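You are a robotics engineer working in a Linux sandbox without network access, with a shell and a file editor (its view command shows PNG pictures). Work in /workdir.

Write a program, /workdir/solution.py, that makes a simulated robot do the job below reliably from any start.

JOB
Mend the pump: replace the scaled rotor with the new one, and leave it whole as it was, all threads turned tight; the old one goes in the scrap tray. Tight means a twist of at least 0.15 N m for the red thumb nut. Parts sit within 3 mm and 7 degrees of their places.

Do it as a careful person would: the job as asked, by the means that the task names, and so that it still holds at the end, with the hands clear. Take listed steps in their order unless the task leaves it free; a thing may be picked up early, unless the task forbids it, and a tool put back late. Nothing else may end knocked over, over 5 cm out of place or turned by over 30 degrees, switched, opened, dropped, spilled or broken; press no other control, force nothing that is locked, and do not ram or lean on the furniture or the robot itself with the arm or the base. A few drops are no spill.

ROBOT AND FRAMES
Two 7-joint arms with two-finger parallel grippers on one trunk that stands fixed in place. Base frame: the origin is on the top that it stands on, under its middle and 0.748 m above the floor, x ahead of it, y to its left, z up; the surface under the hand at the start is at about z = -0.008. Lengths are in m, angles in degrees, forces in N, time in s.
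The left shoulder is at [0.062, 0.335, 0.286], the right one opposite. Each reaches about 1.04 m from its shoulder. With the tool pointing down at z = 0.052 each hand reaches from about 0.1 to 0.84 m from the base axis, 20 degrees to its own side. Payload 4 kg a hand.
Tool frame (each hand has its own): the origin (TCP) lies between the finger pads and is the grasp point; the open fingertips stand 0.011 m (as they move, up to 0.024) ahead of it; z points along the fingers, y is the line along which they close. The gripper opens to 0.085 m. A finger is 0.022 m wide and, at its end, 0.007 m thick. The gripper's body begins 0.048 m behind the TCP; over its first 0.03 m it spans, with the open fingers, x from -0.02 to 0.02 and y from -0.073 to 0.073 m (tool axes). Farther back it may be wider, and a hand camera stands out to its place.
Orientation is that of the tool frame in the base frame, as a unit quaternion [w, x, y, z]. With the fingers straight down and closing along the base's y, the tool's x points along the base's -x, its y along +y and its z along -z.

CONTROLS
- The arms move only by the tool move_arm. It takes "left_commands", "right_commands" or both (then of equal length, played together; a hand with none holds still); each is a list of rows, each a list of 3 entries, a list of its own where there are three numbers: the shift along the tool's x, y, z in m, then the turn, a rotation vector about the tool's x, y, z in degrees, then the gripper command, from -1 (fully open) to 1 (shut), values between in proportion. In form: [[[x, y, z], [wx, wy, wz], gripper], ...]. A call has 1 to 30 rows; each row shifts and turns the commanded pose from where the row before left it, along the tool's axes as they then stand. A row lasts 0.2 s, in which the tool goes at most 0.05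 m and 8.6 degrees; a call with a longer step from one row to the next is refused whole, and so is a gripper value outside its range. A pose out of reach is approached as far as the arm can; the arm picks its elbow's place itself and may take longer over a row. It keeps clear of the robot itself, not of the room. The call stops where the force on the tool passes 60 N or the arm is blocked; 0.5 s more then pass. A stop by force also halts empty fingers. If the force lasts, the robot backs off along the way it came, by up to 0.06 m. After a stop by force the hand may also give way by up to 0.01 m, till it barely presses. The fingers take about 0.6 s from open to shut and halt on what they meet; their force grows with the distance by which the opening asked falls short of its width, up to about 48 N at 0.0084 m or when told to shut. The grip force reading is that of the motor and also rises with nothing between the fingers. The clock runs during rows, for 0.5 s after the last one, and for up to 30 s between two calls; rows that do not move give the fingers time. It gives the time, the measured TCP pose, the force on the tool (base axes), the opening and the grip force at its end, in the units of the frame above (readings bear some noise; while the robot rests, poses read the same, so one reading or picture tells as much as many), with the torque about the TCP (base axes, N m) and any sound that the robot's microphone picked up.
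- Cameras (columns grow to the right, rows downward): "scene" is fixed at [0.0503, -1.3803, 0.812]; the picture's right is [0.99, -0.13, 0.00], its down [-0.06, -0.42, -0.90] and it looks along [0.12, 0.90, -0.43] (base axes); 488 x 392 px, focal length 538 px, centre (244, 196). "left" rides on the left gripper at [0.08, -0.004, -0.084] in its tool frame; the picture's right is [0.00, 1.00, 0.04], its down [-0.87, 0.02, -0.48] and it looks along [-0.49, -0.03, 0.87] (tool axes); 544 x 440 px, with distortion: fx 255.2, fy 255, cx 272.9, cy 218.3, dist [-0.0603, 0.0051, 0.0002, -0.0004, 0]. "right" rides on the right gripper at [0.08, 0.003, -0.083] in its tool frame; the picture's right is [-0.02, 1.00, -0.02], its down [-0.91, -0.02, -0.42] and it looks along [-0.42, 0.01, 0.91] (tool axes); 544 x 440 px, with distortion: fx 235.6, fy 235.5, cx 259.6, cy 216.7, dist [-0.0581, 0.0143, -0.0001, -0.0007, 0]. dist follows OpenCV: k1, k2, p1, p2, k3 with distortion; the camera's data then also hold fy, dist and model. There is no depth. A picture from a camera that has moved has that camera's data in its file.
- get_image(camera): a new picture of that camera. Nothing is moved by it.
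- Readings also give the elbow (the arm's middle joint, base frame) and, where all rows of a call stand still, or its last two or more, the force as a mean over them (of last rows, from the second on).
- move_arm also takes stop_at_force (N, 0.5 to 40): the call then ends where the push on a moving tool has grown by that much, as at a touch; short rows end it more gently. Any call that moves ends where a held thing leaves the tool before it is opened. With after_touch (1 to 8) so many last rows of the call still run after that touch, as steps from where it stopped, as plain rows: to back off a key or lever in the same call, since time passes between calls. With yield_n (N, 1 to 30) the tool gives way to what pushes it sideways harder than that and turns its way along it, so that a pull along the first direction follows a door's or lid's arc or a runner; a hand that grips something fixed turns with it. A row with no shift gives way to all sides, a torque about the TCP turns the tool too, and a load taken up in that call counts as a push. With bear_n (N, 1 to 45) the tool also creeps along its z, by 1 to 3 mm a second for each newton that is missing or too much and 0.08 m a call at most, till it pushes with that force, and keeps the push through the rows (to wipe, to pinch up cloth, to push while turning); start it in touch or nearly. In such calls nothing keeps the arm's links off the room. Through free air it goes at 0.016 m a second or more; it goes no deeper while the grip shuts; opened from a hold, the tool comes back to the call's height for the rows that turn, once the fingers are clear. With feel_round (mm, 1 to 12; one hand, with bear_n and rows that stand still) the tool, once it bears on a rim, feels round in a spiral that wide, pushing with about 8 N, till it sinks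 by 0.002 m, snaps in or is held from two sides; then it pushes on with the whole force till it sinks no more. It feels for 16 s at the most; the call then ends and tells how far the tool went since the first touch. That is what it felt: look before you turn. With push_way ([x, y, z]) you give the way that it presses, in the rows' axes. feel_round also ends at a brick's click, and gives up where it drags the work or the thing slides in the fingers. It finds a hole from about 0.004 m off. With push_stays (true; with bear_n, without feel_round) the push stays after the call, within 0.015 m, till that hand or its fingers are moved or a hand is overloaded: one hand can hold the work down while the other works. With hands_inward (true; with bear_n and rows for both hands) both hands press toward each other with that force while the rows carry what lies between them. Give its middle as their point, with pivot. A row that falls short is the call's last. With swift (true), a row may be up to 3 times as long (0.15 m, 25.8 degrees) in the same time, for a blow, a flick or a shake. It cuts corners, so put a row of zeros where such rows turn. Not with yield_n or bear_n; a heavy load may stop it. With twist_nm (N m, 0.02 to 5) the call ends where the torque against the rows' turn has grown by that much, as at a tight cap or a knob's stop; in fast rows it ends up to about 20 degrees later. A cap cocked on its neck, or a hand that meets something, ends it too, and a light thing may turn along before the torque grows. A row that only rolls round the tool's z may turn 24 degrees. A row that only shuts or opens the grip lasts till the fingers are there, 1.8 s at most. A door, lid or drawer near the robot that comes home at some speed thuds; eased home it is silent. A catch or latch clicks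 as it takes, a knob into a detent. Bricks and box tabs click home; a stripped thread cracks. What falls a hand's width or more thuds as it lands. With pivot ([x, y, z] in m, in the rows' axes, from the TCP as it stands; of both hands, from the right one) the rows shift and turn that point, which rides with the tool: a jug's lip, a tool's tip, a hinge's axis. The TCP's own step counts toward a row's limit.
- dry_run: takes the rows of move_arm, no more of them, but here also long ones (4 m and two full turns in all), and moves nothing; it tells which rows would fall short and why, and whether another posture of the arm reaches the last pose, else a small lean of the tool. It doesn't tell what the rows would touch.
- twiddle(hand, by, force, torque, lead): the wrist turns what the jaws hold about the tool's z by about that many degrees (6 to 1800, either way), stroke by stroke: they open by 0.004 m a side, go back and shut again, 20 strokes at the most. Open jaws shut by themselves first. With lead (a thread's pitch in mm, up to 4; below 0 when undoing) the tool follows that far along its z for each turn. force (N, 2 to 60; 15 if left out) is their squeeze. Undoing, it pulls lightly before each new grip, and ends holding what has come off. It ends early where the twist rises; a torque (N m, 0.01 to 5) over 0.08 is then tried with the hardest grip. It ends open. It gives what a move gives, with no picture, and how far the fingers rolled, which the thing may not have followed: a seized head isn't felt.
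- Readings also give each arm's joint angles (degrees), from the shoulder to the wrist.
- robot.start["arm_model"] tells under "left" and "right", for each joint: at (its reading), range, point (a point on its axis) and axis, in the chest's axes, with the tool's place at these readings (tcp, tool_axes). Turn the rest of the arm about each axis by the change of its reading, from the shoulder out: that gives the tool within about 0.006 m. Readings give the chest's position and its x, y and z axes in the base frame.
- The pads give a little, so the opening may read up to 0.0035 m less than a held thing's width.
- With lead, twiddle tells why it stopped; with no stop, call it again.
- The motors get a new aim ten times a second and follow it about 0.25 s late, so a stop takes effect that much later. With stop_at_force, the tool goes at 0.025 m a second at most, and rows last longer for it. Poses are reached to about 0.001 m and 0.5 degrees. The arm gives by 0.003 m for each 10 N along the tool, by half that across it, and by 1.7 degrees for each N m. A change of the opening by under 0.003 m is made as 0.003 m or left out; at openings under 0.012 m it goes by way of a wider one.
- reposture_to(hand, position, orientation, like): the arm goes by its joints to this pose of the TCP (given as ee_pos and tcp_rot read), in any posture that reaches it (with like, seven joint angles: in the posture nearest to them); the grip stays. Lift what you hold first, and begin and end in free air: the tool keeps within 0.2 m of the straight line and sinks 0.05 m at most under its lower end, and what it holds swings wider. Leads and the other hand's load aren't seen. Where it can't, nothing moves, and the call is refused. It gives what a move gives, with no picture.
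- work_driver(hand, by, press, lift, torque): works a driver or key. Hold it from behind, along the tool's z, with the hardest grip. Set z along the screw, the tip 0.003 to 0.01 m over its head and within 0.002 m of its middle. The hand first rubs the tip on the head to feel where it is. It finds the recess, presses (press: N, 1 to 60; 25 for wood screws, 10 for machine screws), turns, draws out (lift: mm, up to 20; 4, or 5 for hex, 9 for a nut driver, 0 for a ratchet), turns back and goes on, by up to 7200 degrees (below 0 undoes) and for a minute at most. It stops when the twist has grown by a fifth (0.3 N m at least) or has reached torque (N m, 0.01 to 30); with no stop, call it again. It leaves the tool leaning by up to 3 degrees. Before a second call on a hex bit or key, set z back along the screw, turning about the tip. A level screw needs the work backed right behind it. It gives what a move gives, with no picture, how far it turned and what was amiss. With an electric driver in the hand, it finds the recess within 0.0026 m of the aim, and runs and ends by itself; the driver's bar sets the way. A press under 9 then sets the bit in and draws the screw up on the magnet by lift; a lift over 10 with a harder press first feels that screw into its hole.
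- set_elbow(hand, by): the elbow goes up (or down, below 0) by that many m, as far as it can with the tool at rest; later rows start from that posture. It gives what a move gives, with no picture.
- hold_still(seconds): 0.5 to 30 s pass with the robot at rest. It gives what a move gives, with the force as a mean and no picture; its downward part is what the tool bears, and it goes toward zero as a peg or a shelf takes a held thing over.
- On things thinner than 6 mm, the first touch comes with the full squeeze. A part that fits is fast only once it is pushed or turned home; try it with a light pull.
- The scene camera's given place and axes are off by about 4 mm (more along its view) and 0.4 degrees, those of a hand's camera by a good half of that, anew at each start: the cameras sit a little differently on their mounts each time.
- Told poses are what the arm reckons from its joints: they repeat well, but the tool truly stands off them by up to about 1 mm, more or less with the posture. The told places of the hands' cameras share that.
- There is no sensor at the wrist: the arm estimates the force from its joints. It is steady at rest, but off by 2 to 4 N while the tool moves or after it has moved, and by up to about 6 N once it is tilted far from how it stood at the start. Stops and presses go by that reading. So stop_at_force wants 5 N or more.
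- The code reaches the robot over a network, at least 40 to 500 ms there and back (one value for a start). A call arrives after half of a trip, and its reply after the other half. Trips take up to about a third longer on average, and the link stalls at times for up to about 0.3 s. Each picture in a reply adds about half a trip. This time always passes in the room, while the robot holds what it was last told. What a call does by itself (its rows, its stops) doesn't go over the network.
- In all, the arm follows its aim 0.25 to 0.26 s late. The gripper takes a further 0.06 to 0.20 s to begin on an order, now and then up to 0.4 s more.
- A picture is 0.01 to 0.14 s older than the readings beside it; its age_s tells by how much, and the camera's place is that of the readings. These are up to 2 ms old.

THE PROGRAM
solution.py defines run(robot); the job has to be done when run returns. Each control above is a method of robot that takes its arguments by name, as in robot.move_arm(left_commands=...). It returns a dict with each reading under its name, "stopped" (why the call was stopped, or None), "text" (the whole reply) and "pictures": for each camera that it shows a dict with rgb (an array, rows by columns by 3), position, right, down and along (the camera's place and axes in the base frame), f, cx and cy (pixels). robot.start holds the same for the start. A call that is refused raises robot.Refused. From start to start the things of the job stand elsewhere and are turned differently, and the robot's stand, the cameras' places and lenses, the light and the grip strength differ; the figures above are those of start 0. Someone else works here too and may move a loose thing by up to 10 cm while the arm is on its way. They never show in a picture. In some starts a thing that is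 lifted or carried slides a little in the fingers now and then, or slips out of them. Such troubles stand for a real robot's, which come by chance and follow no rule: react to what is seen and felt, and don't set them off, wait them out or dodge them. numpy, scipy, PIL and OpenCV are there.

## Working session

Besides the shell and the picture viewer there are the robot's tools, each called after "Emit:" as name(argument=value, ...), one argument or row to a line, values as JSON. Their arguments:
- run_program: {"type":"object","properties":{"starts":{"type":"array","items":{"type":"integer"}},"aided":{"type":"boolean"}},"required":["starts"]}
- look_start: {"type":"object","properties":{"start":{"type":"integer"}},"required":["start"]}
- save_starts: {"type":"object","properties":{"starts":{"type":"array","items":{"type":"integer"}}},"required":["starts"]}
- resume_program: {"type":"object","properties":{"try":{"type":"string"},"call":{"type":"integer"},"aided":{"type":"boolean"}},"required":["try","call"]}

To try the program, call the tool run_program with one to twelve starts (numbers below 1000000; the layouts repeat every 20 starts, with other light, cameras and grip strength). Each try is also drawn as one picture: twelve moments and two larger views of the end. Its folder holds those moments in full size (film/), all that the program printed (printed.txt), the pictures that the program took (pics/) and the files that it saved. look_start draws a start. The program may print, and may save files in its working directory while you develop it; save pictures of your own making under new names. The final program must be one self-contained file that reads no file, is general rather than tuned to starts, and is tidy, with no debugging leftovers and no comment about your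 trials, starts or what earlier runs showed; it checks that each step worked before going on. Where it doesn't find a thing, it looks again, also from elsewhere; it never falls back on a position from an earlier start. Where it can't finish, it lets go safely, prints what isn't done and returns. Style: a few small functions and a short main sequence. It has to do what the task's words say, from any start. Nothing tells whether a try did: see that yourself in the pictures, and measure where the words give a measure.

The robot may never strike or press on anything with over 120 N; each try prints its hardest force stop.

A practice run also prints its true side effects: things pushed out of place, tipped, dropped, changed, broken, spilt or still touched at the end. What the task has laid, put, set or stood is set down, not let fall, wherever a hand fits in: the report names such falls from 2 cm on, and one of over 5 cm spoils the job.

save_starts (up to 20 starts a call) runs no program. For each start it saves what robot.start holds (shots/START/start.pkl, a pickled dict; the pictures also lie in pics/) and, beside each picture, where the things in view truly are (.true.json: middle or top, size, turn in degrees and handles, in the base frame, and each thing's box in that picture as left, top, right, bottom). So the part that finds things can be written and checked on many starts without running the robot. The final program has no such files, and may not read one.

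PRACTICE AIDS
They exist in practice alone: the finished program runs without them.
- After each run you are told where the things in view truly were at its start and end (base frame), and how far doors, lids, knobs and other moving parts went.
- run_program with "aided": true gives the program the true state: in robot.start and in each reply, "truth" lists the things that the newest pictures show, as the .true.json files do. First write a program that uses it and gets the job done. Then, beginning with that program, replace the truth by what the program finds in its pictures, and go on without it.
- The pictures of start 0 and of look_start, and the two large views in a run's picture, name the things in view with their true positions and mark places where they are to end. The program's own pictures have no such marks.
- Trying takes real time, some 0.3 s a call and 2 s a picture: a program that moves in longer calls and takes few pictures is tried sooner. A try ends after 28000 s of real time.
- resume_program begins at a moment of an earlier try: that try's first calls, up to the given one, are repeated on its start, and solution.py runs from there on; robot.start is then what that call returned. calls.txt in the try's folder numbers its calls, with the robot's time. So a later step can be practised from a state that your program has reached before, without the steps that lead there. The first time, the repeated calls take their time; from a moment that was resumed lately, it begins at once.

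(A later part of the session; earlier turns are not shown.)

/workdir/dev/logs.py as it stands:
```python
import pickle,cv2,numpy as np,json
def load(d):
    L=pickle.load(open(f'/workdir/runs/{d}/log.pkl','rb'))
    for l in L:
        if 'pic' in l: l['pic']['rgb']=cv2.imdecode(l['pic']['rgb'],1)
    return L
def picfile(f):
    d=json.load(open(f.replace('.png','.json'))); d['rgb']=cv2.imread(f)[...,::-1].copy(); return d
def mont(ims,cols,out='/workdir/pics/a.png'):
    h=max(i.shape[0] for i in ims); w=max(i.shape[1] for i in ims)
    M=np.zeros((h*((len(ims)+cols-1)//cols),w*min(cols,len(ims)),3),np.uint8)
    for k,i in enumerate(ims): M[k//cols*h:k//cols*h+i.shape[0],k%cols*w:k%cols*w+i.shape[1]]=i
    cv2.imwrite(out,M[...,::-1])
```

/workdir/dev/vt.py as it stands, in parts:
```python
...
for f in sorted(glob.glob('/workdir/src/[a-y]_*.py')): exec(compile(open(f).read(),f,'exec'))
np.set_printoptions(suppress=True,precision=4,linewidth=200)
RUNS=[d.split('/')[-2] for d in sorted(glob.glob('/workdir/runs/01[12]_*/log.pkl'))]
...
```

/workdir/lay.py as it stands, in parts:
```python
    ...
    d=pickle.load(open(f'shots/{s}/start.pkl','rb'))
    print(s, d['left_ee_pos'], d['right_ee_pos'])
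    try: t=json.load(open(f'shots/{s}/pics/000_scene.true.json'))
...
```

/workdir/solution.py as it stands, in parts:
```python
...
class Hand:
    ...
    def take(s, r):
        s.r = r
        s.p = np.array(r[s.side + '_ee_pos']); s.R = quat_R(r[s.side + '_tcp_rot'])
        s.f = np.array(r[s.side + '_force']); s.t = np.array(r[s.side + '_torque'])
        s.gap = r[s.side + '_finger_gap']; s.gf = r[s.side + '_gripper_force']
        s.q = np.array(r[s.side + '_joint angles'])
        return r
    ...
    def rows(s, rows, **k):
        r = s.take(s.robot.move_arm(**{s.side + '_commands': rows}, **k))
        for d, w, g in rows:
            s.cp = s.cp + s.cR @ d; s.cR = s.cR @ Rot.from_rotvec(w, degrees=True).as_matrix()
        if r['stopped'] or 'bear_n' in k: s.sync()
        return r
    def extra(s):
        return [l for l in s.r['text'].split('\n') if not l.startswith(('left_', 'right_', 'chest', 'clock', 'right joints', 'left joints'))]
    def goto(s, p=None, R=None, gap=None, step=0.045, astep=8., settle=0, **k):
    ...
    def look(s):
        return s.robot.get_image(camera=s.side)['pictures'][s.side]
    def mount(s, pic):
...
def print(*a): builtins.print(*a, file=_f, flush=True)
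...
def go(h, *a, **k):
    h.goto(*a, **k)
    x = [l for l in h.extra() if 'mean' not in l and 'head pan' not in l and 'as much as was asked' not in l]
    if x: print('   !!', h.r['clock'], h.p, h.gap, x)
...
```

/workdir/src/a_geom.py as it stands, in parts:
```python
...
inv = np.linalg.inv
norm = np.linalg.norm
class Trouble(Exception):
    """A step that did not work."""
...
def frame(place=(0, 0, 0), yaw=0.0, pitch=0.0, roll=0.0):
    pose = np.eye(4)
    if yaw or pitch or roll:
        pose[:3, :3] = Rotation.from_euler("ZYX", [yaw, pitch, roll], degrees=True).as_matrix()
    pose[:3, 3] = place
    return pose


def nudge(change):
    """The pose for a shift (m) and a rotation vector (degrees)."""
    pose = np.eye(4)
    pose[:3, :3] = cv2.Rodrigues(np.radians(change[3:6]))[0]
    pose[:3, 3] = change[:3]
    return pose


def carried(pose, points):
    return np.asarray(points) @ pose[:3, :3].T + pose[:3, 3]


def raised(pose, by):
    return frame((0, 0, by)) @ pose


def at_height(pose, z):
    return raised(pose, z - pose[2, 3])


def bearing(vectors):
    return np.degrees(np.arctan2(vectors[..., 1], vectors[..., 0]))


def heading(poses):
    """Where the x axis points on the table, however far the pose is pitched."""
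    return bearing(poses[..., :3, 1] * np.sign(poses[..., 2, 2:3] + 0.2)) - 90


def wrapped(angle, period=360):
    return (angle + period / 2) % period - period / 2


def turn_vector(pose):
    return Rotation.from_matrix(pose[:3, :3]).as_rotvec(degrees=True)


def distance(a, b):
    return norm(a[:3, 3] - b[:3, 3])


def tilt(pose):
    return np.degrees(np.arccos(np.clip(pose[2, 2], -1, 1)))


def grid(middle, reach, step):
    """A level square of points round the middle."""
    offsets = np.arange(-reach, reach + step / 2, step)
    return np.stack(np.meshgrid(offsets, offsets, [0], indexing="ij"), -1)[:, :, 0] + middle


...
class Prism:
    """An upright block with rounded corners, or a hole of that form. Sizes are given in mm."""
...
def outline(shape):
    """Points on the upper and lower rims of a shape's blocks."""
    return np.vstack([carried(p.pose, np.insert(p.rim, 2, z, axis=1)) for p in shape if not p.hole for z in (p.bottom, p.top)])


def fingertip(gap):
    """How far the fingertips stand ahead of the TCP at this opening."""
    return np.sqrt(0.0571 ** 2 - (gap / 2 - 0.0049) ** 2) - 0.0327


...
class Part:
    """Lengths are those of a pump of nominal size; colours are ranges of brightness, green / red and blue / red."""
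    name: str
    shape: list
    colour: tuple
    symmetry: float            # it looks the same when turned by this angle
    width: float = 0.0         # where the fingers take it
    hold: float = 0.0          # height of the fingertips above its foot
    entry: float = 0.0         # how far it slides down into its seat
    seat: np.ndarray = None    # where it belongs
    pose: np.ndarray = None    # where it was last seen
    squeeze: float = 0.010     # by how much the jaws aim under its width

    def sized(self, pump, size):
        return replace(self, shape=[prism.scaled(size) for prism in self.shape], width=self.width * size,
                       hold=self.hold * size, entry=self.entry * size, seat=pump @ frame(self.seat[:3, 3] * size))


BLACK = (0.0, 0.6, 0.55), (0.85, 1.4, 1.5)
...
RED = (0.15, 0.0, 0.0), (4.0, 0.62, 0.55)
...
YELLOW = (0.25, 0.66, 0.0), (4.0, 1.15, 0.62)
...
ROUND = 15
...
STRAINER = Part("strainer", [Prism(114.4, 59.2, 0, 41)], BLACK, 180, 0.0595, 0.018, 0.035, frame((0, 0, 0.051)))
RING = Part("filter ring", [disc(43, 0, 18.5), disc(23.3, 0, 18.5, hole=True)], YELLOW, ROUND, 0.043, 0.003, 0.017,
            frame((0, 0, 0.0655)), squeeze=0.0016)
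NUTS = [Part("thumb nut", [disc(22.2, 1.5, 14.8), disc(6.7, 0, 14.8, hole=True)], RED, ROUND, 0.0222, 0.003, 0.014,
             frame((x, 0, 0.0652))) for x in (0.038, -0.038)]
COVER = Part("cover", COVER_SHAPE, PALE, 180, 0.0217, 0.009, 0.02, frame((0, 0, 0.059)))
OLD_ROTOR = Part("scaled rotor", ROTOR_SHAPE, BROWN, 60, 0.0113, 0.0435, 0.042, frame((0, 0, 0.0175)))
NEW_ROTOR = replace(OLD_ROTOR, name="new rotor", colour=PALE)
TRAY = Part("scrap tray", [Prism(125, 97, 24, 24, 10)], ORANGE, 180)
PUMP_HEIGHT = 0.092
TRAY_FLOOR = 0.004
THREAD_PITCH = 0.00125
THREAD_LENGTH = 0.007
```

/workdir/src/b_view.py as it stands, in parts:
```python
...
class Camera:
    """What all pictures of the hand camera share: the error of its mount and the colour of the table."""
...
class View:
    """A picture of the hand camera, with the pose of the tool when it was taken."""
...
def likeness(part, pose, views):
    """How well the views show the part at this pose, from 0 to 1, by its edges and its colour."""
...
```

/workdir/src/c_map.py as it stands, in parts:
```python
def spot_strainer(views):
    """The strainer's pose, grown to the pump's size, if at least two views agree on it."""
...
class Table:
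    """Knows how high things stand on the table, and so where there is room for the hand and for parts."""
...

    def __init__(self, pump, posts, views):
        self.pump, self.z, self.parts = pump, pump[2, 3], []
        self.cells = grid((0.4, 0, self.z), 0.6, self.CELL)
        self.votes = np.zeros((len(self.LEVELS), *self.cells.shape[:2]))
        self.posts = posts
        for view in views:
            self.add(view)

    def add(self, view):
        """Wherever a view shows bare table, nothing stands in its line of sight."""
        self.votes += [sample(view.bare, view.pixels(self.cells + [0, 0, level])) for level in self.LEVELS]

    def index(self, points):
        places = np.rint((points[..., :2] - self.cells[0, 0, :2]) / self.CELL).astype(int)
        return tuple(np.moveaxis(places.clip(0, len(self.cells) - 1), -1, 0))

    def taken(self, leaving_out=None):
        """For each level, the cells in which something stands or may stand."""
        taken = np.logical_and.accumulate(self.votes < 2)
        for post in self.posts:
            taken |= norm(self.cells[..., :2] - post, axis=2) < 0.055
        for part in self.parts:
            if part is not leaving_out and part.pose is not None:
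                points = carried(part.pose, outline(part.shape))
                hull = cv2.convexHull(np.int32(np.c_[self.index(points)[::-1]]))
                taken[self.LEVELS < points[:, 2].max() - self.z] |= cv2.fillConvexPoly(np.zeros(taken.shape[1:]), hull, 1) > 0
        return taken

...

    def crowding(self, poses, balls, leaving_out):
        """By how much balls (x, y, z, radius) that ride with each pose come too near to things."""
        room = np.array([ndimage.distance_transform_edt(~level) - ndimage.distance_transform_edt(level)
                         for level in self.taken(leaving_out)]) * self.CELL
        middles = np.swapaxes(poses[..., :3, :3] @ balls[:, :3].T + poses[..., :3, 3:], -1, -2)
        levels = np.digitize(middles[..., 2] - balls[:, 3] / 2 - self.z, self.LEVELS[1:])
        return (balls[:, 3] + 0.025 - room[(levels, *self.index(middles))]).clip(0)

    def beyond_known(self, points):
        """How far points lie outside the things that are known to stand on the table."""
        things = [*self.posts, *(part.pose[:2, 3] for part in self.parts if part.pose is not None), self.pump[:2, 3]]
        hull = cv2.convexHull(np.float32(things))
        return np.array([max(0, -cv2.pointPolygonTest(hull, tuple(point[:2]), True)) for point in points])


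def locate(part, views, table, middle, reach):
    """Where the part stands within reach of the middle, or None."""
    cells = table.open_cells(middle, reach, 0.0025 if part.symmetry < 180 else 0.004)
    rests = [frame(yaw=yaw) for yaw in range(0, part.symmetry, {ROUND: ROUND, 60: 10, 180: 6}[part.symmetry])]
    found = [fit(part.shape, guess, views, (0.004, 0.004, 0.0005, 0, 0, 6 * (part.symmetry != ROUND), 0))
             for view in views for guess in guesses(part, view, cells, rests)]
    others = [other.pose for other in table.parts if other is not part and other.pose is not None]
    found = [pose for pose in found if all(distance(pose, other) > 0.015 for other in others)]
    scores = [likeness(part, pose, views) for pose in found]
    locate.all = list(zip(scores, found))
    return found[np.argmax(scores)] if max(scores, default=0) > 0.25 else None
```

View /workdir/pics/a.png

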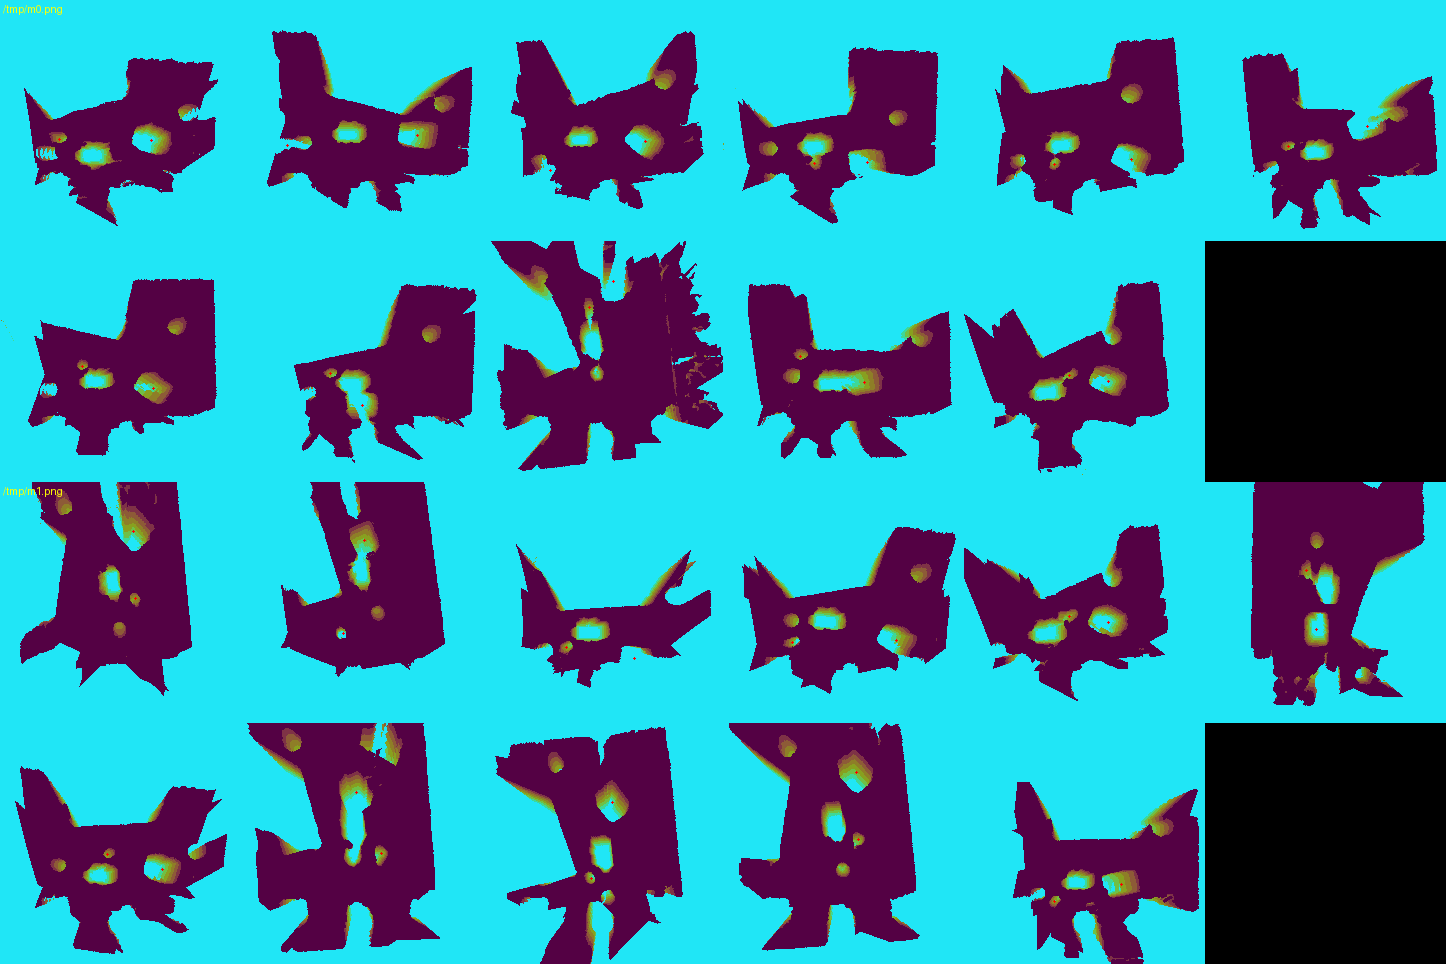

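```bash
cd /workdir && python - <<'E'
s=open('src/c_map.py').read()
a=s.index("    def __init__(self, pump"); b=s.index("    def add(self")
s=s[:a]+'''    def __init__(self, z, posts, parts):
        self.z, self.posts, self.parts = z, posts, parts
        self.cells = grid((0.4, 0, z), 0.6, self.CELL)
        self.votes = np.zeros((len(self.LEVELS), *self.cells.shape[:2]))

'''+s[b:]
a=s.index("    def taken(self"); b=s.index("    def crowding")
s=s[:a]+'''    def others(self, part):
        return [other for other in self.parts if other is not part and other.pose is not None]

    def taken(self, leaving_out):
        """For each level, the cells in which something stands or may stand."""
        unknown = np.logical_and.accumulate(self.votes < 2)
        known = np.zeros_like(unknown)
        for part in self.others(None):
            points = carried(part.pose, outline(part.shape))
            hull = cv2.convexHull(np.int32(np.c_[self.index(points)[::-1]]))
            footprint = cv2.fillConvexPoly(np.zeros(known.shape[1:]), hull, 1) > 0
            below = self.LEVELS < points[:, 2].max() - self.z
            unknown[~below] &= ndimage.distance_transform_edt(~footprint) * self.CELL > 0.03
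            known[below] |= footprint & (part is not leaving_out)
        for post in self.posts:
            known |= norm(self.cells[..., :2] - post, axis=2) < 0.055
        return known | unknown

    def open_cells(self, middle, reach, step):
        """The points round the middle at which nothing big and tall stands."""
        cells = grid((*middle[:2], self.z), reach, step)
        return cells[ndimage.distance_transform_edt(self.votes.max(0) == 0)[self.index(cells)] * self.CELL < 0.04]

'''+s[b:]
s=s.replace("things = [*self.posts, *(part.pose[:2, 3] for part in self.parts if part.pose is not None), self.pump[:2, 3]]\n        hull = cv2.convexHull(np.float32(things))","hull = cv2.convexHull(np.float32([*self.posts, *(part.pose[:2, 3] for part in self.others(None))]))")
s=s.replace("""    others = [other.pose for other in table.parts if other is not part and other.pose is not None]
    found = [pose for pose in found if all(distance(pose, other) > 0.015 for other in others)]
""","""    found = [pose for pose in found if all(distance(pose, other.pose) > 0.015 for other in table.others(part) if other.width)]
""").replace("    locate.all = list(zip(scores, found))\n","    note('locate', part.name, [(round(float(a), 2), q[:3, 3].round(3)) for a, q in sorted(zip(scores, found), key=lambda x: -x[0])[:4]])\n")
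open('src/c_map.py','w').write(s)
s=open('src/a_geom.py').read()
s=s.replace("PUMP_HEIGHT = 0.092\n",'''BODY = Part("pump body", [Prism(110, 60, 0, 80), Prism(160, 22, 0, 4), Prism(12, 116, 20, 40)], BLACK, 180, seat=frame())
PUMP_HEIGHT = 0.092
''')
open('src/a_geom.py','w').write(s)
E
cat > src/d_hand.py <<'E'


# ---------------------------------------------------------------- the hand

FULL_GAP = 0.085
WRIST = 0.309


def pointing_down(place, facing, lean=0.0):
    """The tool pose at a place, with the camera's side facing that way."""
    return frame(place, facing, lean, 180)


def between(start, end, count):
    """So many evenly spaced poses, the last one at the end."""
    turn = turn_vector(inv(start) @ end)
    return [frame((end - start)[:3, 3] * share) @ start @ nudge(np.r_[0, 0, 0, turn * share])
            for share in np.arange(1, count + 1) / count]


class Hand:
    def __init__(self, robot, side):
        self.robot, self.side, self.camera, self.opening = robot, side, Camera(), FULL_GAP
        self.shoulder = np.add(robot.start["arm_model"][side]["point"][1], robot.start["chest position"])
        self.read(robot.start)

    def read(self, reply):
        self.pose = frame(reply[self.side + "_ee_pos"])
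        self.pose[:3, :3] = Rotation.from_quat(np.roll(reply[self.side + "_tcp_rot"], -1)).as_matrix()
        self.gap, self.force = reply[self.side + "_finger_gap"], np.array(reply[self.side + "_force"])
        self.joints, self.text = reply[self.side + "_joint angles"], reply["text"]

    def play(self, steps, **options):
        """Makes steps, each given in the tool's axes. Tells why the arm stopped early, if it did."""
        grip = float(np.clip(1 - 2 * self.opening / FULL_GAP, -1, 1))
        rows = [[step[:3, 3].tolist(), turn_vector(step).tolist(), grip] for step in steps]
        for first in range(0, len(rows), 30):
            reply = self.robot.move_arm(**{self.side + "_commands": rows[first:first + 30]}, **options)
            self.read(reply)
            if reply["stopped"]:
                return reply["stopped"]
        return None

    def move(self, *goals, pace=0.04, **options):
        poses = [self.pose]
        for goal in goals:
            count = max(distance(poses[-1], goal) / pace, norm(turn_vector(inv(poses[-1]) @ goal)) / 8, 0.1)
            poses += between(poses[-1], goal, int(np.ceil(count)))
        return self.play([inv(a) @ b for a, b in zip(poses, poses[1:])] + [frame()] * 2, **options)

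    def go(self, *goals, **options):
        """A move that must not be stopped."""
        if stopped := self.move(*goals, **options):
            raise Trouble(stopped)

    def lower(self, *goals, force=6):
        """Moves gently and tells whether the tool touched something on the way."""
        stopped = self.move(*goals, pace=0.004, stop_at_force=force)
        if stopped and "left" in stopped.replace("left hand", ""):
            raise Trouble(stopped)
        return bool(stopped)

    def roll(self, angle, lead=0.0, pace=11, **options):
        """Rolls the tool about its own axis, going ahead by the lead for each turn."""
        count = max(1, int(np.ceil(abs(angle) / pace)))
        return self.play([frame((0, 0, lead * angle / 360 / count), angle / count)] * count, **options)

    def jaws(self, opening):
        self.opening = opening
        self.play([frame()])

    def look(self):
        return View(self.camera, self.robot.get_image(camera=self.side)["pictures"][self.side], self.pose, self.gap)

    def outward(self, places):
        return bearing(places - self.shoulder)

    def twist(self, poses):
        """How far the wrist is rolled from its middle at these poses."""
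        return wrapped(heading(poses) - self.outward(poses[..., :3, 3] - WRIST * poses[..., :3, 2]))

    def twisted(self, place, twist):
        return pointing_down(place, self.outward(place) + twist)

    def strain(self, poses):
        """By how much the poses lie beyond the arm's easy reach."""
        stretch = norm(poses[..., :3, 3] - WRIST * poses[..., :3, 2] - self.shoulder, axis=-1)
        return (0.262 - stretch).clip(0) + (stretch - 0.715).clip(0) + (np.abs(self.twist(poses)) - 150).clip(0) / 1e3

    def over(self, place, z, twist):
        """A pose to look from, as nearly above the place as the arm reaches with ease."""
        away = np.r_[place[:2] - self.shoulder[:2], 0]
        reach = np.clip(norm(away), 0.26, np.interp(z, [0.15, 0.35], [0.66, 0.55]))
        return self.twisted(self.shoulder * [1, 1, 0] + away / norm(away) * reach + [0, 0, z], twist)

    def swing(self, goal, bend=0.0):
        """Poses on a way to the goal, bent sideways, along which the wrist does not roll through its stop."""
        line, start, end = goal[:3, 3] - self.pose[:3, 3], self.twist(self.pose), self.twist(goal)
        start = self.joints[6] + wrapped(start - self.joints[6])
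        turn = end - start + wrapped(heading(goal) - end - heading(self.pose) + start)
        sideways = np.cross(line, [0, 0, 1]) / (norm(line) + 1e-9) * bend
        count = int(max((norm(line) + 2 * abs(bend)) / 0.036, abs(turn) / 7.5)) + 1
        shares = np.arange(1, count + 1) / count
        leans = between(frame(-self.pose[:3, 3]) @ self.pose, frame(yaw=-turn) @ frame(-goal[:3, 3]) @ goal, count)
        return np.array([frame(self.pose[:3, 3] + line * share + sideways * np.sin(np.pi * share), turn * share) @ lean
                         for share, lean in zip(shares, leans)])


def hand_balls(gap):
    """Balls (x, y, z, radius) in the tool's axes that stand for fingers, knuckles, body, wrist and camera."""
    return np.array([(0, side * (gap / 2 + out), z, radius) for side in (-1, 1)
                     for out, z, radius in ((0.004, 0.01, 0.012), (0.02, -0.035, 0.022))]
                    + [(0, 0, -0.1, 0.05), (0, 0, -0.2, 0.05), (0.085, 0, -0.1, 0.04)])


def park(hand):
    """Lifts the idle hand high out of the other one's way."""
    hand.go(raised(hand.pose, 0.1), pointing_down(hand.shoulder + [0.38, -0.02, 0.33], 180, 30))
E
cat > src/e_job.py <<'E'


# ---------------------------------------------------------------- getting to know the work

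LOOKOUTS = [(0.5, -0.02, 115), (0.25, -0.08, 105), (0.28, 0.1, 125), (0.3, 0.15, 30), (0.45, 0.0, -60),
            (0.55, -0.2, 30), (0.25, -0.2, 0)]
STILL = 0.002, 0.002, 0.0005, 0, 0, 4, 0


def find_pump(hand):
    """Looks over the table from one place after another. Gives the strainer's rough pose and the views."""
    views = []
    hand.go(at_height(hand.pose, 0.36))
    for *place, twist in LOOKOUTS:
        hand.go(*hand.swing(hand.over(place, 0.35, twist)))
        views.append(hand.look())
        if len(views) > 2 and (strainer := spot_strainer(views)) is not None:
            return strainer, views
    raise Trouble("the pump was not found")


def measure_pump(hand, strainer, views):
    """Looks at the strainer from all sides and touches its top, which also trues up the camera.

    Gives the pose of the pump's foot and the pump's size against the nominal one.
    """
    slack = dict(slack=(0.01, 0.01, 0.01, 0, 0, 5, 0.05), camera_slack=(0.0015, 0.0015, 0.004, 0.3, 0.3, 0.3))
    for height, twist in ((0.27, 120), (0.27, 0), (0.27, -120), (0.12, -90), (0.12, 0), (0.12, 90)):
        hand.go(*hand.swing(hand.over(strainer[:3, 3], strainer[2, 3] + height, twist)))
        views.append(hand.look())
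    strainer = fit(STRAINER.shape, strainer, views[-6:], reaches=(10, 6, 4, 2, 1.5), **slack)
    top = carried(strainer, [0, 0, STRAINER.shape[0].top])
    facing = hand.outward(top) + wrapped(heading(strainer) - hand.outward(top), 180)
    hand.opening = 0.02
    touch = raised(pointing_down(top, facing), fingertip(hand.opening))
    hand.go(*hand.swing(raised(touch, 0.045)), raised(touch, 0.02))
    close = hand.look()
    if not hand.lower(raised(touch, -0.02)):
        raise Trouble("the pump was not felt where it was seen")
    rise = hand.pose[2, 3] - touch[2, 3]
    note('touch', top, rise, hand.camera.error)
    hand.go(raised(touch, 0.04))
    hand.camera.error = np.zeros(6)
    slack["slack"] = 0.003, 0.003, 0.0001, 0, 0, 2, 0.02
    strainer = fit(STRAINER.shape, raised(strainer, rise), views[-6:] + [close], reaches=(12, 8, 5, 3, 2, 1.5), **slack)
    size = norm(strainer[:, 0])
    note('pump', strainer[:3, 3], size, hand.camera.error, likeness(STRAINER, strainer, [close]))
    foot = strainer[:3, 3] - [0, 0, STRAINER.seat[2, 3] * size]
    return frame(foot, facing + wrapped(heading(strainer) - facing, 180)), size


class Fitter:
    """Finds, takes and puts the parts with one hand."""

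    def __init__(self, hand, table, views):
        self.hand, self.table, self.views = hand, table, views
        self.load, self.held = None, None
        for view in views:
            table.add(view)

    # ------------------------------------------------------------ moving about

    def awkwardness(self, tools, gap, part=None):
        crowding = self.table.crowding(tools, hand_balls(gap), part)
        strain = self.hand.strain(tools) + self.hand.strain(raised(tools, 0.08))
        return 300 * (crowding ** 2).sum(-1) + 1000 * strain

    def travel(self, goal):
        """Goes up, across above everything and round what is tall, and down to the goal."""
        hand = self.hand
        hang = 0.03 if self.load is None else carried(self.held, outline(self.load.shape))[:, 2].max()
        clear = self.table.z + 0.1 + hang
        if norm((goal - hand.pose)[:2, 3]) < 0.008 and norm(turn_vector(inv(goal) @ hand.pose)) < 10:
            return hand.go(goal)
        if hand.pose[2, 3] < clear - 0.003:
            hand.go(at_height(hand.pose, clear), pace=0.02)
        bends = np.array([0, 0.06, -0.06, 0.12, -0.12])
        ways = [hand.swing(at_height(goal, max(clear, goal[2, 3])), bend) for bend in bends]
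        costs = np.split(self.awkwardness(np.vstack(ways), hand.opening, self.load), np.cumsum([len(way) for way in ways]))
        hand.go(*ways[np.argmin([cost.max() + abs(bend) for cost, bend in zip(costs, bends)])])
        if distance(hand.pose, goal) > 0.003:
            hand.go(goal, pace=0.02)

    # ------------------------------------------------------------ finding

    def sees(self, part, view, reach=0.0):
        """Whether the view shows the part where it was, or within reach of there. Notes its pose if so."""
        pose = fit(part.shape, part.pose, [view], np.multiply(STILL, [1, 1, 1, 1, 1, part.symmetry != ROUND, 1]))
        score = likeness(part, pose, [view])
        note('sees', part.name, round(score, 2), ((pose - part.pose)[:3, 3] * 1e3).round(1), part=part, pose=pose)
        if score < part.least:
            pose = locate(part, [view], self.table, part.pose[:3, 3], reach) if reach else None
        if pose is not None:
            turns = np.round(wrapped(heading(part.pose) - heading(pose)) / part.symmetry)
            part.pose = pose @ frame(yaw=turns * part.symmetry)
        return pose is not None

    def search(self, part):
        """Looks for a part from above its last place, and then from all over the table."""
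        lookouts = LOOKOUTS if part.pose is None else [(*part.pose[:2, 3], twist) for twist in (0, 110, -110)] + LOOKOUTS
        views = []
        for *place, twist in lookouts:
            self.hand.go(self.hand.over(self.hand.pose[:3, 3], self.table.z + 0.2, self.hand.twist(self.hand.pose)))
            self.travel(self.hand.over(place, self.table.z + 0.32, twist))
            views.append(self.hand.look())
            self.table.add(views[-1])
            if (pose := locate(part, views[-2:], self.table, (0.4, 0), 0.5)) is not None:
                part.pose = pose
                return
        raise Trouble(f"the {part.name} was not found")

    # ------------------------------------------------------------ planning

    def grasps(self, part, leaning):
        """Ways to take a part, as (tool pose in the part's axes, width)."""
        straight = pointing_down((0, 0, part.hold + fingertip(part.width)), 0), part.width
        if not leaning:
            return [straight]
        block = max(part.shape, key=lambda prism: prism.corner * (not prism.hole))
        width = max(part.width, 2 * block.corner)
        return [straight] + [(pointing_down((0, 0, max(block.top - 0.004, 0.013)), 0, lean) @ frame((0, 0, 0.007 - fingertip(width))), width)
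                             for lean in (-25, -15, 15, 25)]

    def plan(self, part, targets, leaning, costs=0.0):
        """The least awkward way to bring the part to one of the targets: (start, grasp, width, target), or None."""
        spins = [frame(yaw=yaw) for yaw in range(0, 360, part.symmetry)]
        starts = np.array([part.pose] if self.seated(part) else [part.pose @ spin for spin in spins])
        plans = []
        for grasp, width in self.grasps(part, leaning and not self.seated(part)):
            takes, puts = starts @ grasp, targets @ grasp
            rolling = np.abs(self.hand.twist(takes)[:, None] - self.hand.twist(puts)) + np.abs(self.hand.twist(puts)) / 3
            awkward = self.awkwardness(np.vstack([takes, puts]), width + 0.018, part)
            total = awkward[:len(takes), None] + awkward[len(takes):] + costs + rolling / 1500 + (180 - tilt(grasp)) / 5
            start, target = np.unravel_index(total.argmin(), total.shape)
            strain = self.hand.strain(np.array([takes[start], puts[target]])).max()
            plans += [(total.min(), starts[start], grasp, width, targets[target])] * bool(strain < 0.003)
        note('plan', part.name, [(round(p[0], 2), round(tilt(p[2]))) for p in plans])
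        return min(plans, key=lambda plan: plan[0])[1:] if plans else None

    def plan_aside(self, part):
        """A way to bring the part to a free place on the table, near the pump."""
        pump = self.table.parts[0].pose
        places = self.table.open_cells(pump[:3, 3], 0.3, 0.015)
        turns = [frame(yaw=heading(pump) + turn) for turn in (0, -45, 45, -90, 90)]
        targets = np.array([frame(place) @ turn for place in places for turn in turns])
        balls = np.insert(outline(part.shape)[::6] * [1, 1, 0], 3, 0.01, axis=1)
        offside = (np.abs(norm((places - self.hand.shoulder)[:, :2], axis=1) - 0.48) - 0.13).clip(0)
        costs = norm(places - pump[:3, 3], axis=1) + 2 * self.table.beyond_known(places) + 4 * offside
        crowding = self.table.crowding(targets, np.vstack([balls, [0, 0, 0, 0.02]]), part).max(1)
        return self.plan(part, targets, True, np.repeat(costs, len(turns)) + 1500 * crowding ** 2)

    def seated(self, part):
        offset = (part.pose - part.seat)[:3, 3]
        return norm(offset[:2]) < 0.004 and abs(offset[2]) < 0.01

    # ------------------------------------------------------------ taking and putting

    def reach_for(self, part, grasp, width):
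        """Brings the open fingers round the part, watching all the way that it stays where it was."""
        hand, planned = self.hand, part.pose
        hand.opening = min(FULL_GAP, width + 0.018)
        for height, reach in ((0.075, 0.16), (0.028, 0.16), (0, 0)):
            goal = raised(part.pose @ grasp, height)
            if height:
                self.travel(goal)
            elif hand.lower(raised(goal, 0.02), goal, force=8):
                raise Trouble(f"the fingers met something beside the {part.name}")
            if not self.sees(part, hand.look(), reach) or distance(part.pose, planned) > 0.006:
                raise Trouble(f"the {part.name} is not where it was")

    def grip(self, part, width):
        self.hand.jaws(max(0.0, width - part.squeeze))
        if abs(self.hand.gap - width) > 0.004:
            self.hand.jaws(width + 0.018)
            raise Trouble(f"the fingers missed the {part.name}")
        self.load, self.held = part, inv(self.hand.pose) @ part.pose

    def check_hold(self, slack):
        """Sees how the load lies in the fingers."""
        view, part = self.hand.look(), self.load
        part.pose = fit(part.shape, self.hand.pose @ self.held, [view], slack, (6, 4, 2, 1.5))
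        score = likeness(part, part.pose, [view])
        note('hold', part.name, round(score, 2), ((inv(self.hand.pose) @ part.pose - self.held)[:3, 3] * 1e3).round(1), round(tilt(part.pose), 1), part=part, pose=part.pose)
        self.held = inv(self.hand.pose) @ part.pose

    def take(self, part, grasp, width):
        seated = self.seated(part)
        self.reach_for(part, grasp, width)
        self.grip(part, width)
        self.check_hold((0.001, 0.001, 0, 0, 0, 2 * (part.symmetry != ROUND), 0))
        if seated and part.colour is RED:
            part.seat = at_height(part.pose, part.seat[2, 3])
            unscrew(self.hand, part)
        self.hand.go(raised(self.hand.pose, part.entry if seated else 0.012), pace=0.005)

    def put(self, target, entry):
        """Lowers the load till it bears at the target, feeling for the way in if need be, and lets go."""
        hand, part = self.hand, self.load
        self.travel(raised(target @ inv(self.held), entry + 0.018))
        self.check_hold((0.0005, 0.0005, 0.003, 0, 1, part.symmetry != ROUND, 0))
        goal = target @ inv(self.held)
        touched = hand.lower(raised(goal, entry + 0.008), raised(goal, -0.008))
        note('put', part.name, touched, ((hand.pose - goal)[:3, 3] * 1e3).round(1))
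        if entry and hand.pose[2, 3] - goal[2, 3] > 0.004:
            hand.play([frame()] * 5, bear_n=8, feel_round=3)
            touched = hand.lower(raised(hand.pose, 0.004), at_height(hand.pose, goal[2, 3] - 0.008))
        if not touched or hand.pose[2, 3] - goal[2, 3] > 0.004:
            raise Trouble(f"the {part.name} did not come to rest in its place")
        if entry and part.colour is BLACK:
            press_home(hand)
        self.let_go()
        if not self.sees(part, hand.look()):
            raise Trouble(f"the {part.name} did not stay in its place")

    def let_go(self):
        self.load.pose = self.hand.pose @ self.held
        self.load.pose = frame(self.load.pose[:3, 3], heading(self.load.pose))
        self.load = None
        self.hand.jaws(self.hand.gap + 0.016)
        self.hand.go(raised(self.hand.pose, 0.05), pace=0.015)

    def carry(self, part, plan, entry=0.0):
        part.pose, grasp, width, target = plan
        self.take(part, grasp, width)
        self.put(target, entry)

    def persist(self, step, part):
        """Tries a step again where it fails, after freeing the hand and finding the part anew."""
        for tries_left in range(5, -1, -1):
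            try:
                return step(part)
            except Trouble as trouble:
                note('TROUBLE', trouble)
                if not tries_left:
                    raise
                if self.load is not None and self.hand.gap > self.hand.opening + 0.001:
                    self.put(self.plan_aside(part)[3], 0)
                self.load = None
                self.hand.go(at_height(self.hand.pose, max(self.hand.pose[2, 3], self.table.z + 0.15)), pace=0.02)
                self.hand.jaws(FULL_GAP)
                if not self.sees(part, self.hand.look(), 0.25):
                    self.search(part)

    # ------------------------------------------------------------ the steps

    def set_aside(self, part):
        self.carry(part, self.plan_aside(part))

    def scrap(self, part):
        tray = self.table.parts[1]
        self.travel(self.hand.over(tray.pose[:3, 3], self.table.z + 0.2, 0))
        if not self.sees(tray, self.hand.look(), 0.16):
            self.search(tray)
        targets = np.array([tray.pose @ frame((0, 0, TRAY_FLOOR), yaw) for yaw in range(0, 360, 15)])
        if self.plan(part, targets, True) is None:
            self.set_aside(part)
        self.carry(part, self.plan(part, targets, True))

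    def put_in(self, part):
        target = raised(part.seat, THREAD_LENGTH * (part.colour is RED))
        if self.plan(part, target[None], False) is None:
            self.set_aside(part)
        self.carry(part, self.plan(part, target[None], False), part.entry)
        if part.colour is RED:
            self.travel(part.pose @ self.grasps(part, False)[0][0])
            screw_tight(self.hand, part)
            self.hand.go(raised(self.hand.pose, 0.05), pace=0.015)
            part.pose = part.seat
            self.sees(part, self.hand.look())


# ---------------------------------------------------------------- threads and the snap fit

STROKE = 240


def wind_back(hand, nut, way):
    """Lets go of the nut, rolls the wrist back for a new stroke that way (1 tightens) and grips again."""
    hand.jaws(nut.width + 0.0065)
    hand.roll(hand.joints[6] - way * STROKE / 2)
    hand.jaws(nut.width - nut.squeeze)


def unscrew(hand, nut):
    """Turns the nut back until a light pull lifts it."""
    for _ in range(14):
        wind_back(hand, nut, -1)
        hand.roll(-STROKE, THREAD_PITCH)
        before = hand.pose[2, 3]
        hand.play([frame((0, 0, -0.003)), frame()])
        if hand.pose[2, 3] - before > 0.0018:
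            return
        hand.play([frame((0, 0, 0.003))])
    raise Trouble("a thumb nut did not come off")


def screw_tight(hand, nut):
    """Turns the nut down until it resists, and makes sure of that with a second, slow try."""
    for _ in range(16):
        wind_back(hand, nut, 1)
        if hand.roll(STROKE, THREAD_PITCH, twist_nm=0.2):
            hand.jaws(nut.width + 0.0065)
            hand.jaws(nut.width - nut.squeeze)
            if hand.roll(30, pace=2, twist_nm=0.3):
                return hand.jaws(nut.width + 0.0065)
    raise Trouble("a thumb nut did not get tight")


def press_home(hand):
    """Presses harder and harder until the strainer snaps on, then eases off."""
    push = frame((0, 0, 0.003))
    for count in range(1, 16):
        if "snap" in hand.text or hand.force[2] > 50:
            break
        hand.play([push, frame(), frame()])
    hand.play([inv(push)] * (count - 1))


def run(robot):
    hand, idle = Hand(robot, "right"), Hand(robot, "left")
    park(idle)
    rough, views = find_pump(hand)
    pump, size = measure_pump(hand, rough, views)
    body, old, new, *outer = [part.sized(pump, size) for part in (BODY, OLD_ROTOR, NEW_ROTOR, STRAINER, RING, *NUTS, COVER)]
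    tray = replace(TRAY)
    for part in body, old, *outer:
        part.pose = part.seat
    table = Table(pump[2, 3], [(0, 0), hand.shoulder[:2], idle.shoulder[:2]], [body, tray, old, new, *outer])
    fitter = Fitter(hand, table, views)
    for part in tray, new:
        part.pose = locate(part, views, table, (0.4, 0), 0.5)
        if part.pose is None:
            fitter.search(part)
    for part in outer:
        fitter.persist(fitter.set_aside, part)
    fitter.persist(fitter.scrap, old)
    for part in new, *outer[::-1]:
        if part.colour is YELLOW:
            part.seat = frame(np.r_[outer[-1].pose[:2, 3], part.seat[2, 3]], heading(pump))
        fitter.persist(fitter.put_in, part)
    hand.go(raised(hand.pose, 0.1))
E
python - <<'E'
s=open('/workdir/src/a_geom.py').read()
s=s.replace("    squeeze: float = 0.010 ","    least: float = 0.2         # the likeness at which it counts as seen\n    squeeze: float = 0.010 ")
open('/workdir/src/a_geom.py','w').write(s)
import pickle; print([k for k in pickle.load(open('/workdir/shots/0/start.pkl','rb'))])
E
cat > src/z_dev.py <<'E'

# ---- dev wrapper
import pickle, traceback, time
np.set_printoptions(suppress=True, precision=4, linewidth=250)
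_LOG, _OUT, _ST = [], open('out.txt', 'w'), dict(truth=[], n=0, clock=0)
def note(*a, part=None, pose=None):
    x = ''
    if part is not None:
        if _LOG: _LOG[-1].setdefault('fits', []).append((a[0], part.name, pose, [p.sizes for p in part.shape]))
        key = part.name.split()[0 if 'rotor' in part.name else -1]
        c = carried(pose, [0, 0, max(p.top for p in part.shape) / 2])
        ts = sorted([t for t in _ST['truth'] if key in t['name'] and 'centre' in t], key=lambda t: norm(t['centre'] - c))
        if ts: x = 'ERR %s yaw %.0f tilt %s' % (((c - ts[0]['centre']) * 1e3).round(1), wrapped(heading(pose) - ts[0]['yaw'], part.symmetry), ts[0]['tilt'])
    print('#%d' % _ST['n'], *a, x, file=_OUT, flush=True)
class _Proxy:
    def __init__(s, r): s.r, s.start, s.Refused = r, r.start, r.Refused
    def __getattr__(s, name):
        def call(**k):
            r = getattr(s.r, name)(**k); _ST['n'] += 1
            if name == 'get_image': _ST['truth'] = r.get('truth') or []; _ST['pic'] = r['pictures'][k['camera']]
            elif 'clock' in r:
                _ST['clock'] = r['clock']
                ex = [l[:230] for l in r['text'].split('\n') if l and not l.startswith(('left_', 'right_', 'chest', 'clock', 'right joints', 'left joints', 'head pan')) and 'mean' not in l]
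                print('    .%d' % _ST['n'], r['clock'], len(k.get('right_commands', [])), *['%s=%s' % i for i in k.items() if 'commands' not in i[0]], np.array(r['right_ee_pos']), 'f', np.array(r['right_force']), 'tz', r['right_torque'][2], 'gap', r['right_finger_gap'], 'q', np.round(r['right_joint angles']).astype(int), *(['!!'] + ex if ex else []), file=_OUT, flush=True)
            return r
        return call
_look = Hand.look
def _logged_look(h):
    v = _look(h); p = _ST['pic']
    _LOG.append(dict(tag=_ST['n'], pic=dict(p, rgb=cv2.imencode('.jpg', p['rgb'], [1, 97])[1]), truth=_ST['truth'], p=h.pose[:3, 3], R=h.pose[:3, :3], gap=h.gap, error=h.camera.error.copy()))
    return v
Hand.look = _logged_look
_run = run
def run(robot):
    t0 = time.process_time()
    try: _run(_Proxy(robot))
    except Exception as e: note('CRASH', traceback.format_exc()); print('CRASH', repr(e))
    finally:
        note('END clock', _ST['clock'], 'cpu', round(time.process_time() - t0), 'pics', len(_LOG)); pickle.dump(_LOG, open('log.pkl', 'wb'))
E
cat > dev/build.py <<'E'
import glob,sys,re
final=len(sys.argv)>1 and sys.argv[1]=='final'
s=''.join(open(f).read() for f in sorted(glob.glob('/workdir/src/[a-y]_*.py')))
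if final: s=''.join(l for l in s.splitlines(True) if not re.match(r'\s*note\(',l))
else: s+=open('/workdir/src/z_dev.py').read()+''.join(open(f).read() for f in sys.argv[1:])
compile(s,'s','exec'); open('/workdir/solution.py','w').write(s); print(len(s.splitlines()),'lines')
E
sed -i 's/^np.set_printoptions/note=lambda *a,**k: None\nnp.set_printoptions/' dev/vt.py; python dev/build.py; cd dev; python -c "
from vt import *
for y,l in ((30,0),(170,25),(-100,-25)): print(heading(pointing_down((0,0,0),y,l)),heading(frame(yaw=y,pitch=l)),heading(frame(yaw=y,pitch=90)))
print(pointing_down((0,0,0),180,30)[:3,:3], np.diag([-1,1,-1])@frame(pitch=-30)[:3,:3])
"; grep -h "left the" ../runs/011*/out.txt ../runs/011*/printed.txt | head -2; df -h /workdir | tail -1
```

```text
['stopped', 'text', 'clock', 'left_ee_pos', 'left_tcp_rot', 'left_force', 'left_torque', 'left_finger_gap', 'left_gripper_force', 'left_joint angles', 'left_elbow', 'right_ee_pos', 'right_tcp_rot', 'right_force', 'right_torque', 'right_finger_gap', 'right_gripper_force', 'right_joint angles', 'right_elbow', 'chest position', 'chest axes', 'pictures', 'arm_model']
948 lines
30.000000000000014 30.000000000000014 30.000000000000014
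-190.0 -190.0 -190.0
-100.0 -100.0 -100.0
[[-0.866  0.     0.5  ]
 [ 0.     1.     0.   ]
 [-0.5    0.    -0.866]] [[-0.866  0.     0.5  ]
 [ 0.     1.     0.   ]
 [-0.5    0.    -0.866]]
   !! 90.5 [0.224  0.139  0.0906] 0.0415 ['stopped in row 7 (right hand): the held thing left the tool; the commanded pose is now the measured one']
   !! 103.7 [ 0.5533 -0.0007  0.0972] 0.0416 ['stopped in row 7 (right hand): the held thing left the tool; the commanded pose is now the measured one']
/dev/vda        252G  2.3G   79G   3% /grep: ../runs/011*/out.txt: No such file or directory
```

Emit:
run_program(
  starts=[0,17],
  aided=true,
)

```text
start 0: the program ran to its end; ended at 619 s after 329 calls; force stops 0; side effects: the hand isn't clear of pump cover; picture: runs/013_start0/film.png
truly, at the start (base frame, m): new rotor middle [0.306, 0.306, 0.018], turned -29.0 degrees; pump strainer middle [0.224, 0.139, 0.064], turned -93.0 degrees; scrap tray top [0.301, -0.157, -0.004], turned -106.0 degrees; pump leaflet middle [0.56, 0.195, 0.117], turned -73.0 degrees; rotor stand middle [0.233, 0.368, 0.003], turned -37.0 degrees; scrap tray middle [0.301, -0.157, 0.004], turned -106.0 degrees
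truly, at the end (base frame, m): new rotor middle [0.224, 0.138, 0.035], turned -33.0 degrees; pump cover middle [0.223, 0.139, 0.063], turned -93.0 degrees; filter ring middle [0.254, -0.012, 0.001], turned -93.0 degrees; red thumb nut middle [0.149, 0.033, -0.001], turned -15.0 degrees; red thumb nut middle [0.217, 0.114, 0.068], turned -18.0 degrees; pump strainer middle [0.059, 0.154, 0.012], turned -48.0 degrees; scaled rotor middle [0.299, -0.157, 0.022], turned -137.0 degrees; scrap tray top [0.301, -0.157, -0.004], turned -106.0 degrees; scrap tray middle [0.301, -0.157, 0.004], turned -106.0 degrees; rotor stand middle [0.233, 0.368, 0.003], turned -37.0 degrees; pump leaflet middle [0.56, 0.195, 0.117], turned -73.0 degrees
CRASH Trouble('the thumb nut is not where it was')

start 17: the program ran to its end; ended at 964 s after 514 calls; force stops 0; side effects: none; picture: runs/013_start17/film.png
truly, at the start (base frame, m): new rotor middle [0.672, 0.064, 0.024], turned -120.0 degrees; pump cover middle [0.499, 0.043, 0.066], turned 7.0 degrees; filter ring middle [0.499, 0.043, 0.069], turned 7.0 degrees; pump strainer middle [0.499, 0.043, 0.067], turned 7.0 degrees; scrap tray top [0.8, -0.057, 0.003], turned 6.0 degrees; pump leaflet middle [0.545, 0.289, 0.127], turned 24.0 degrees; rotor stand middle [0.339, 0.026, 0.009], turned -128.0 degrees
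truly, at the end (base frame, m): pump cover middle [0.5, 0.044, 0.066], turned 7.0 degrees; filter ring middle [0.499, 0.045, 0.069], turned 8.0 degrees; pump strainer middle [0.499, 0.043, 0.067], turned 7.0 degrees; scaled rotor middle [0.802, -0.055, 0.027], turned 6.0 degrees; scrap tray top [0.8, -0.057, 0.003], turned 6.0 degrees; rotor stand middle [0.339, 0.026, 0.009], turned -128.0 degrees; pump leaflet middle [0.545, 0.289, 0.127], turned 24.0 degrees; scrap tray middle [0.8, -0.057, 0.011], turned 6.0 degrees
```

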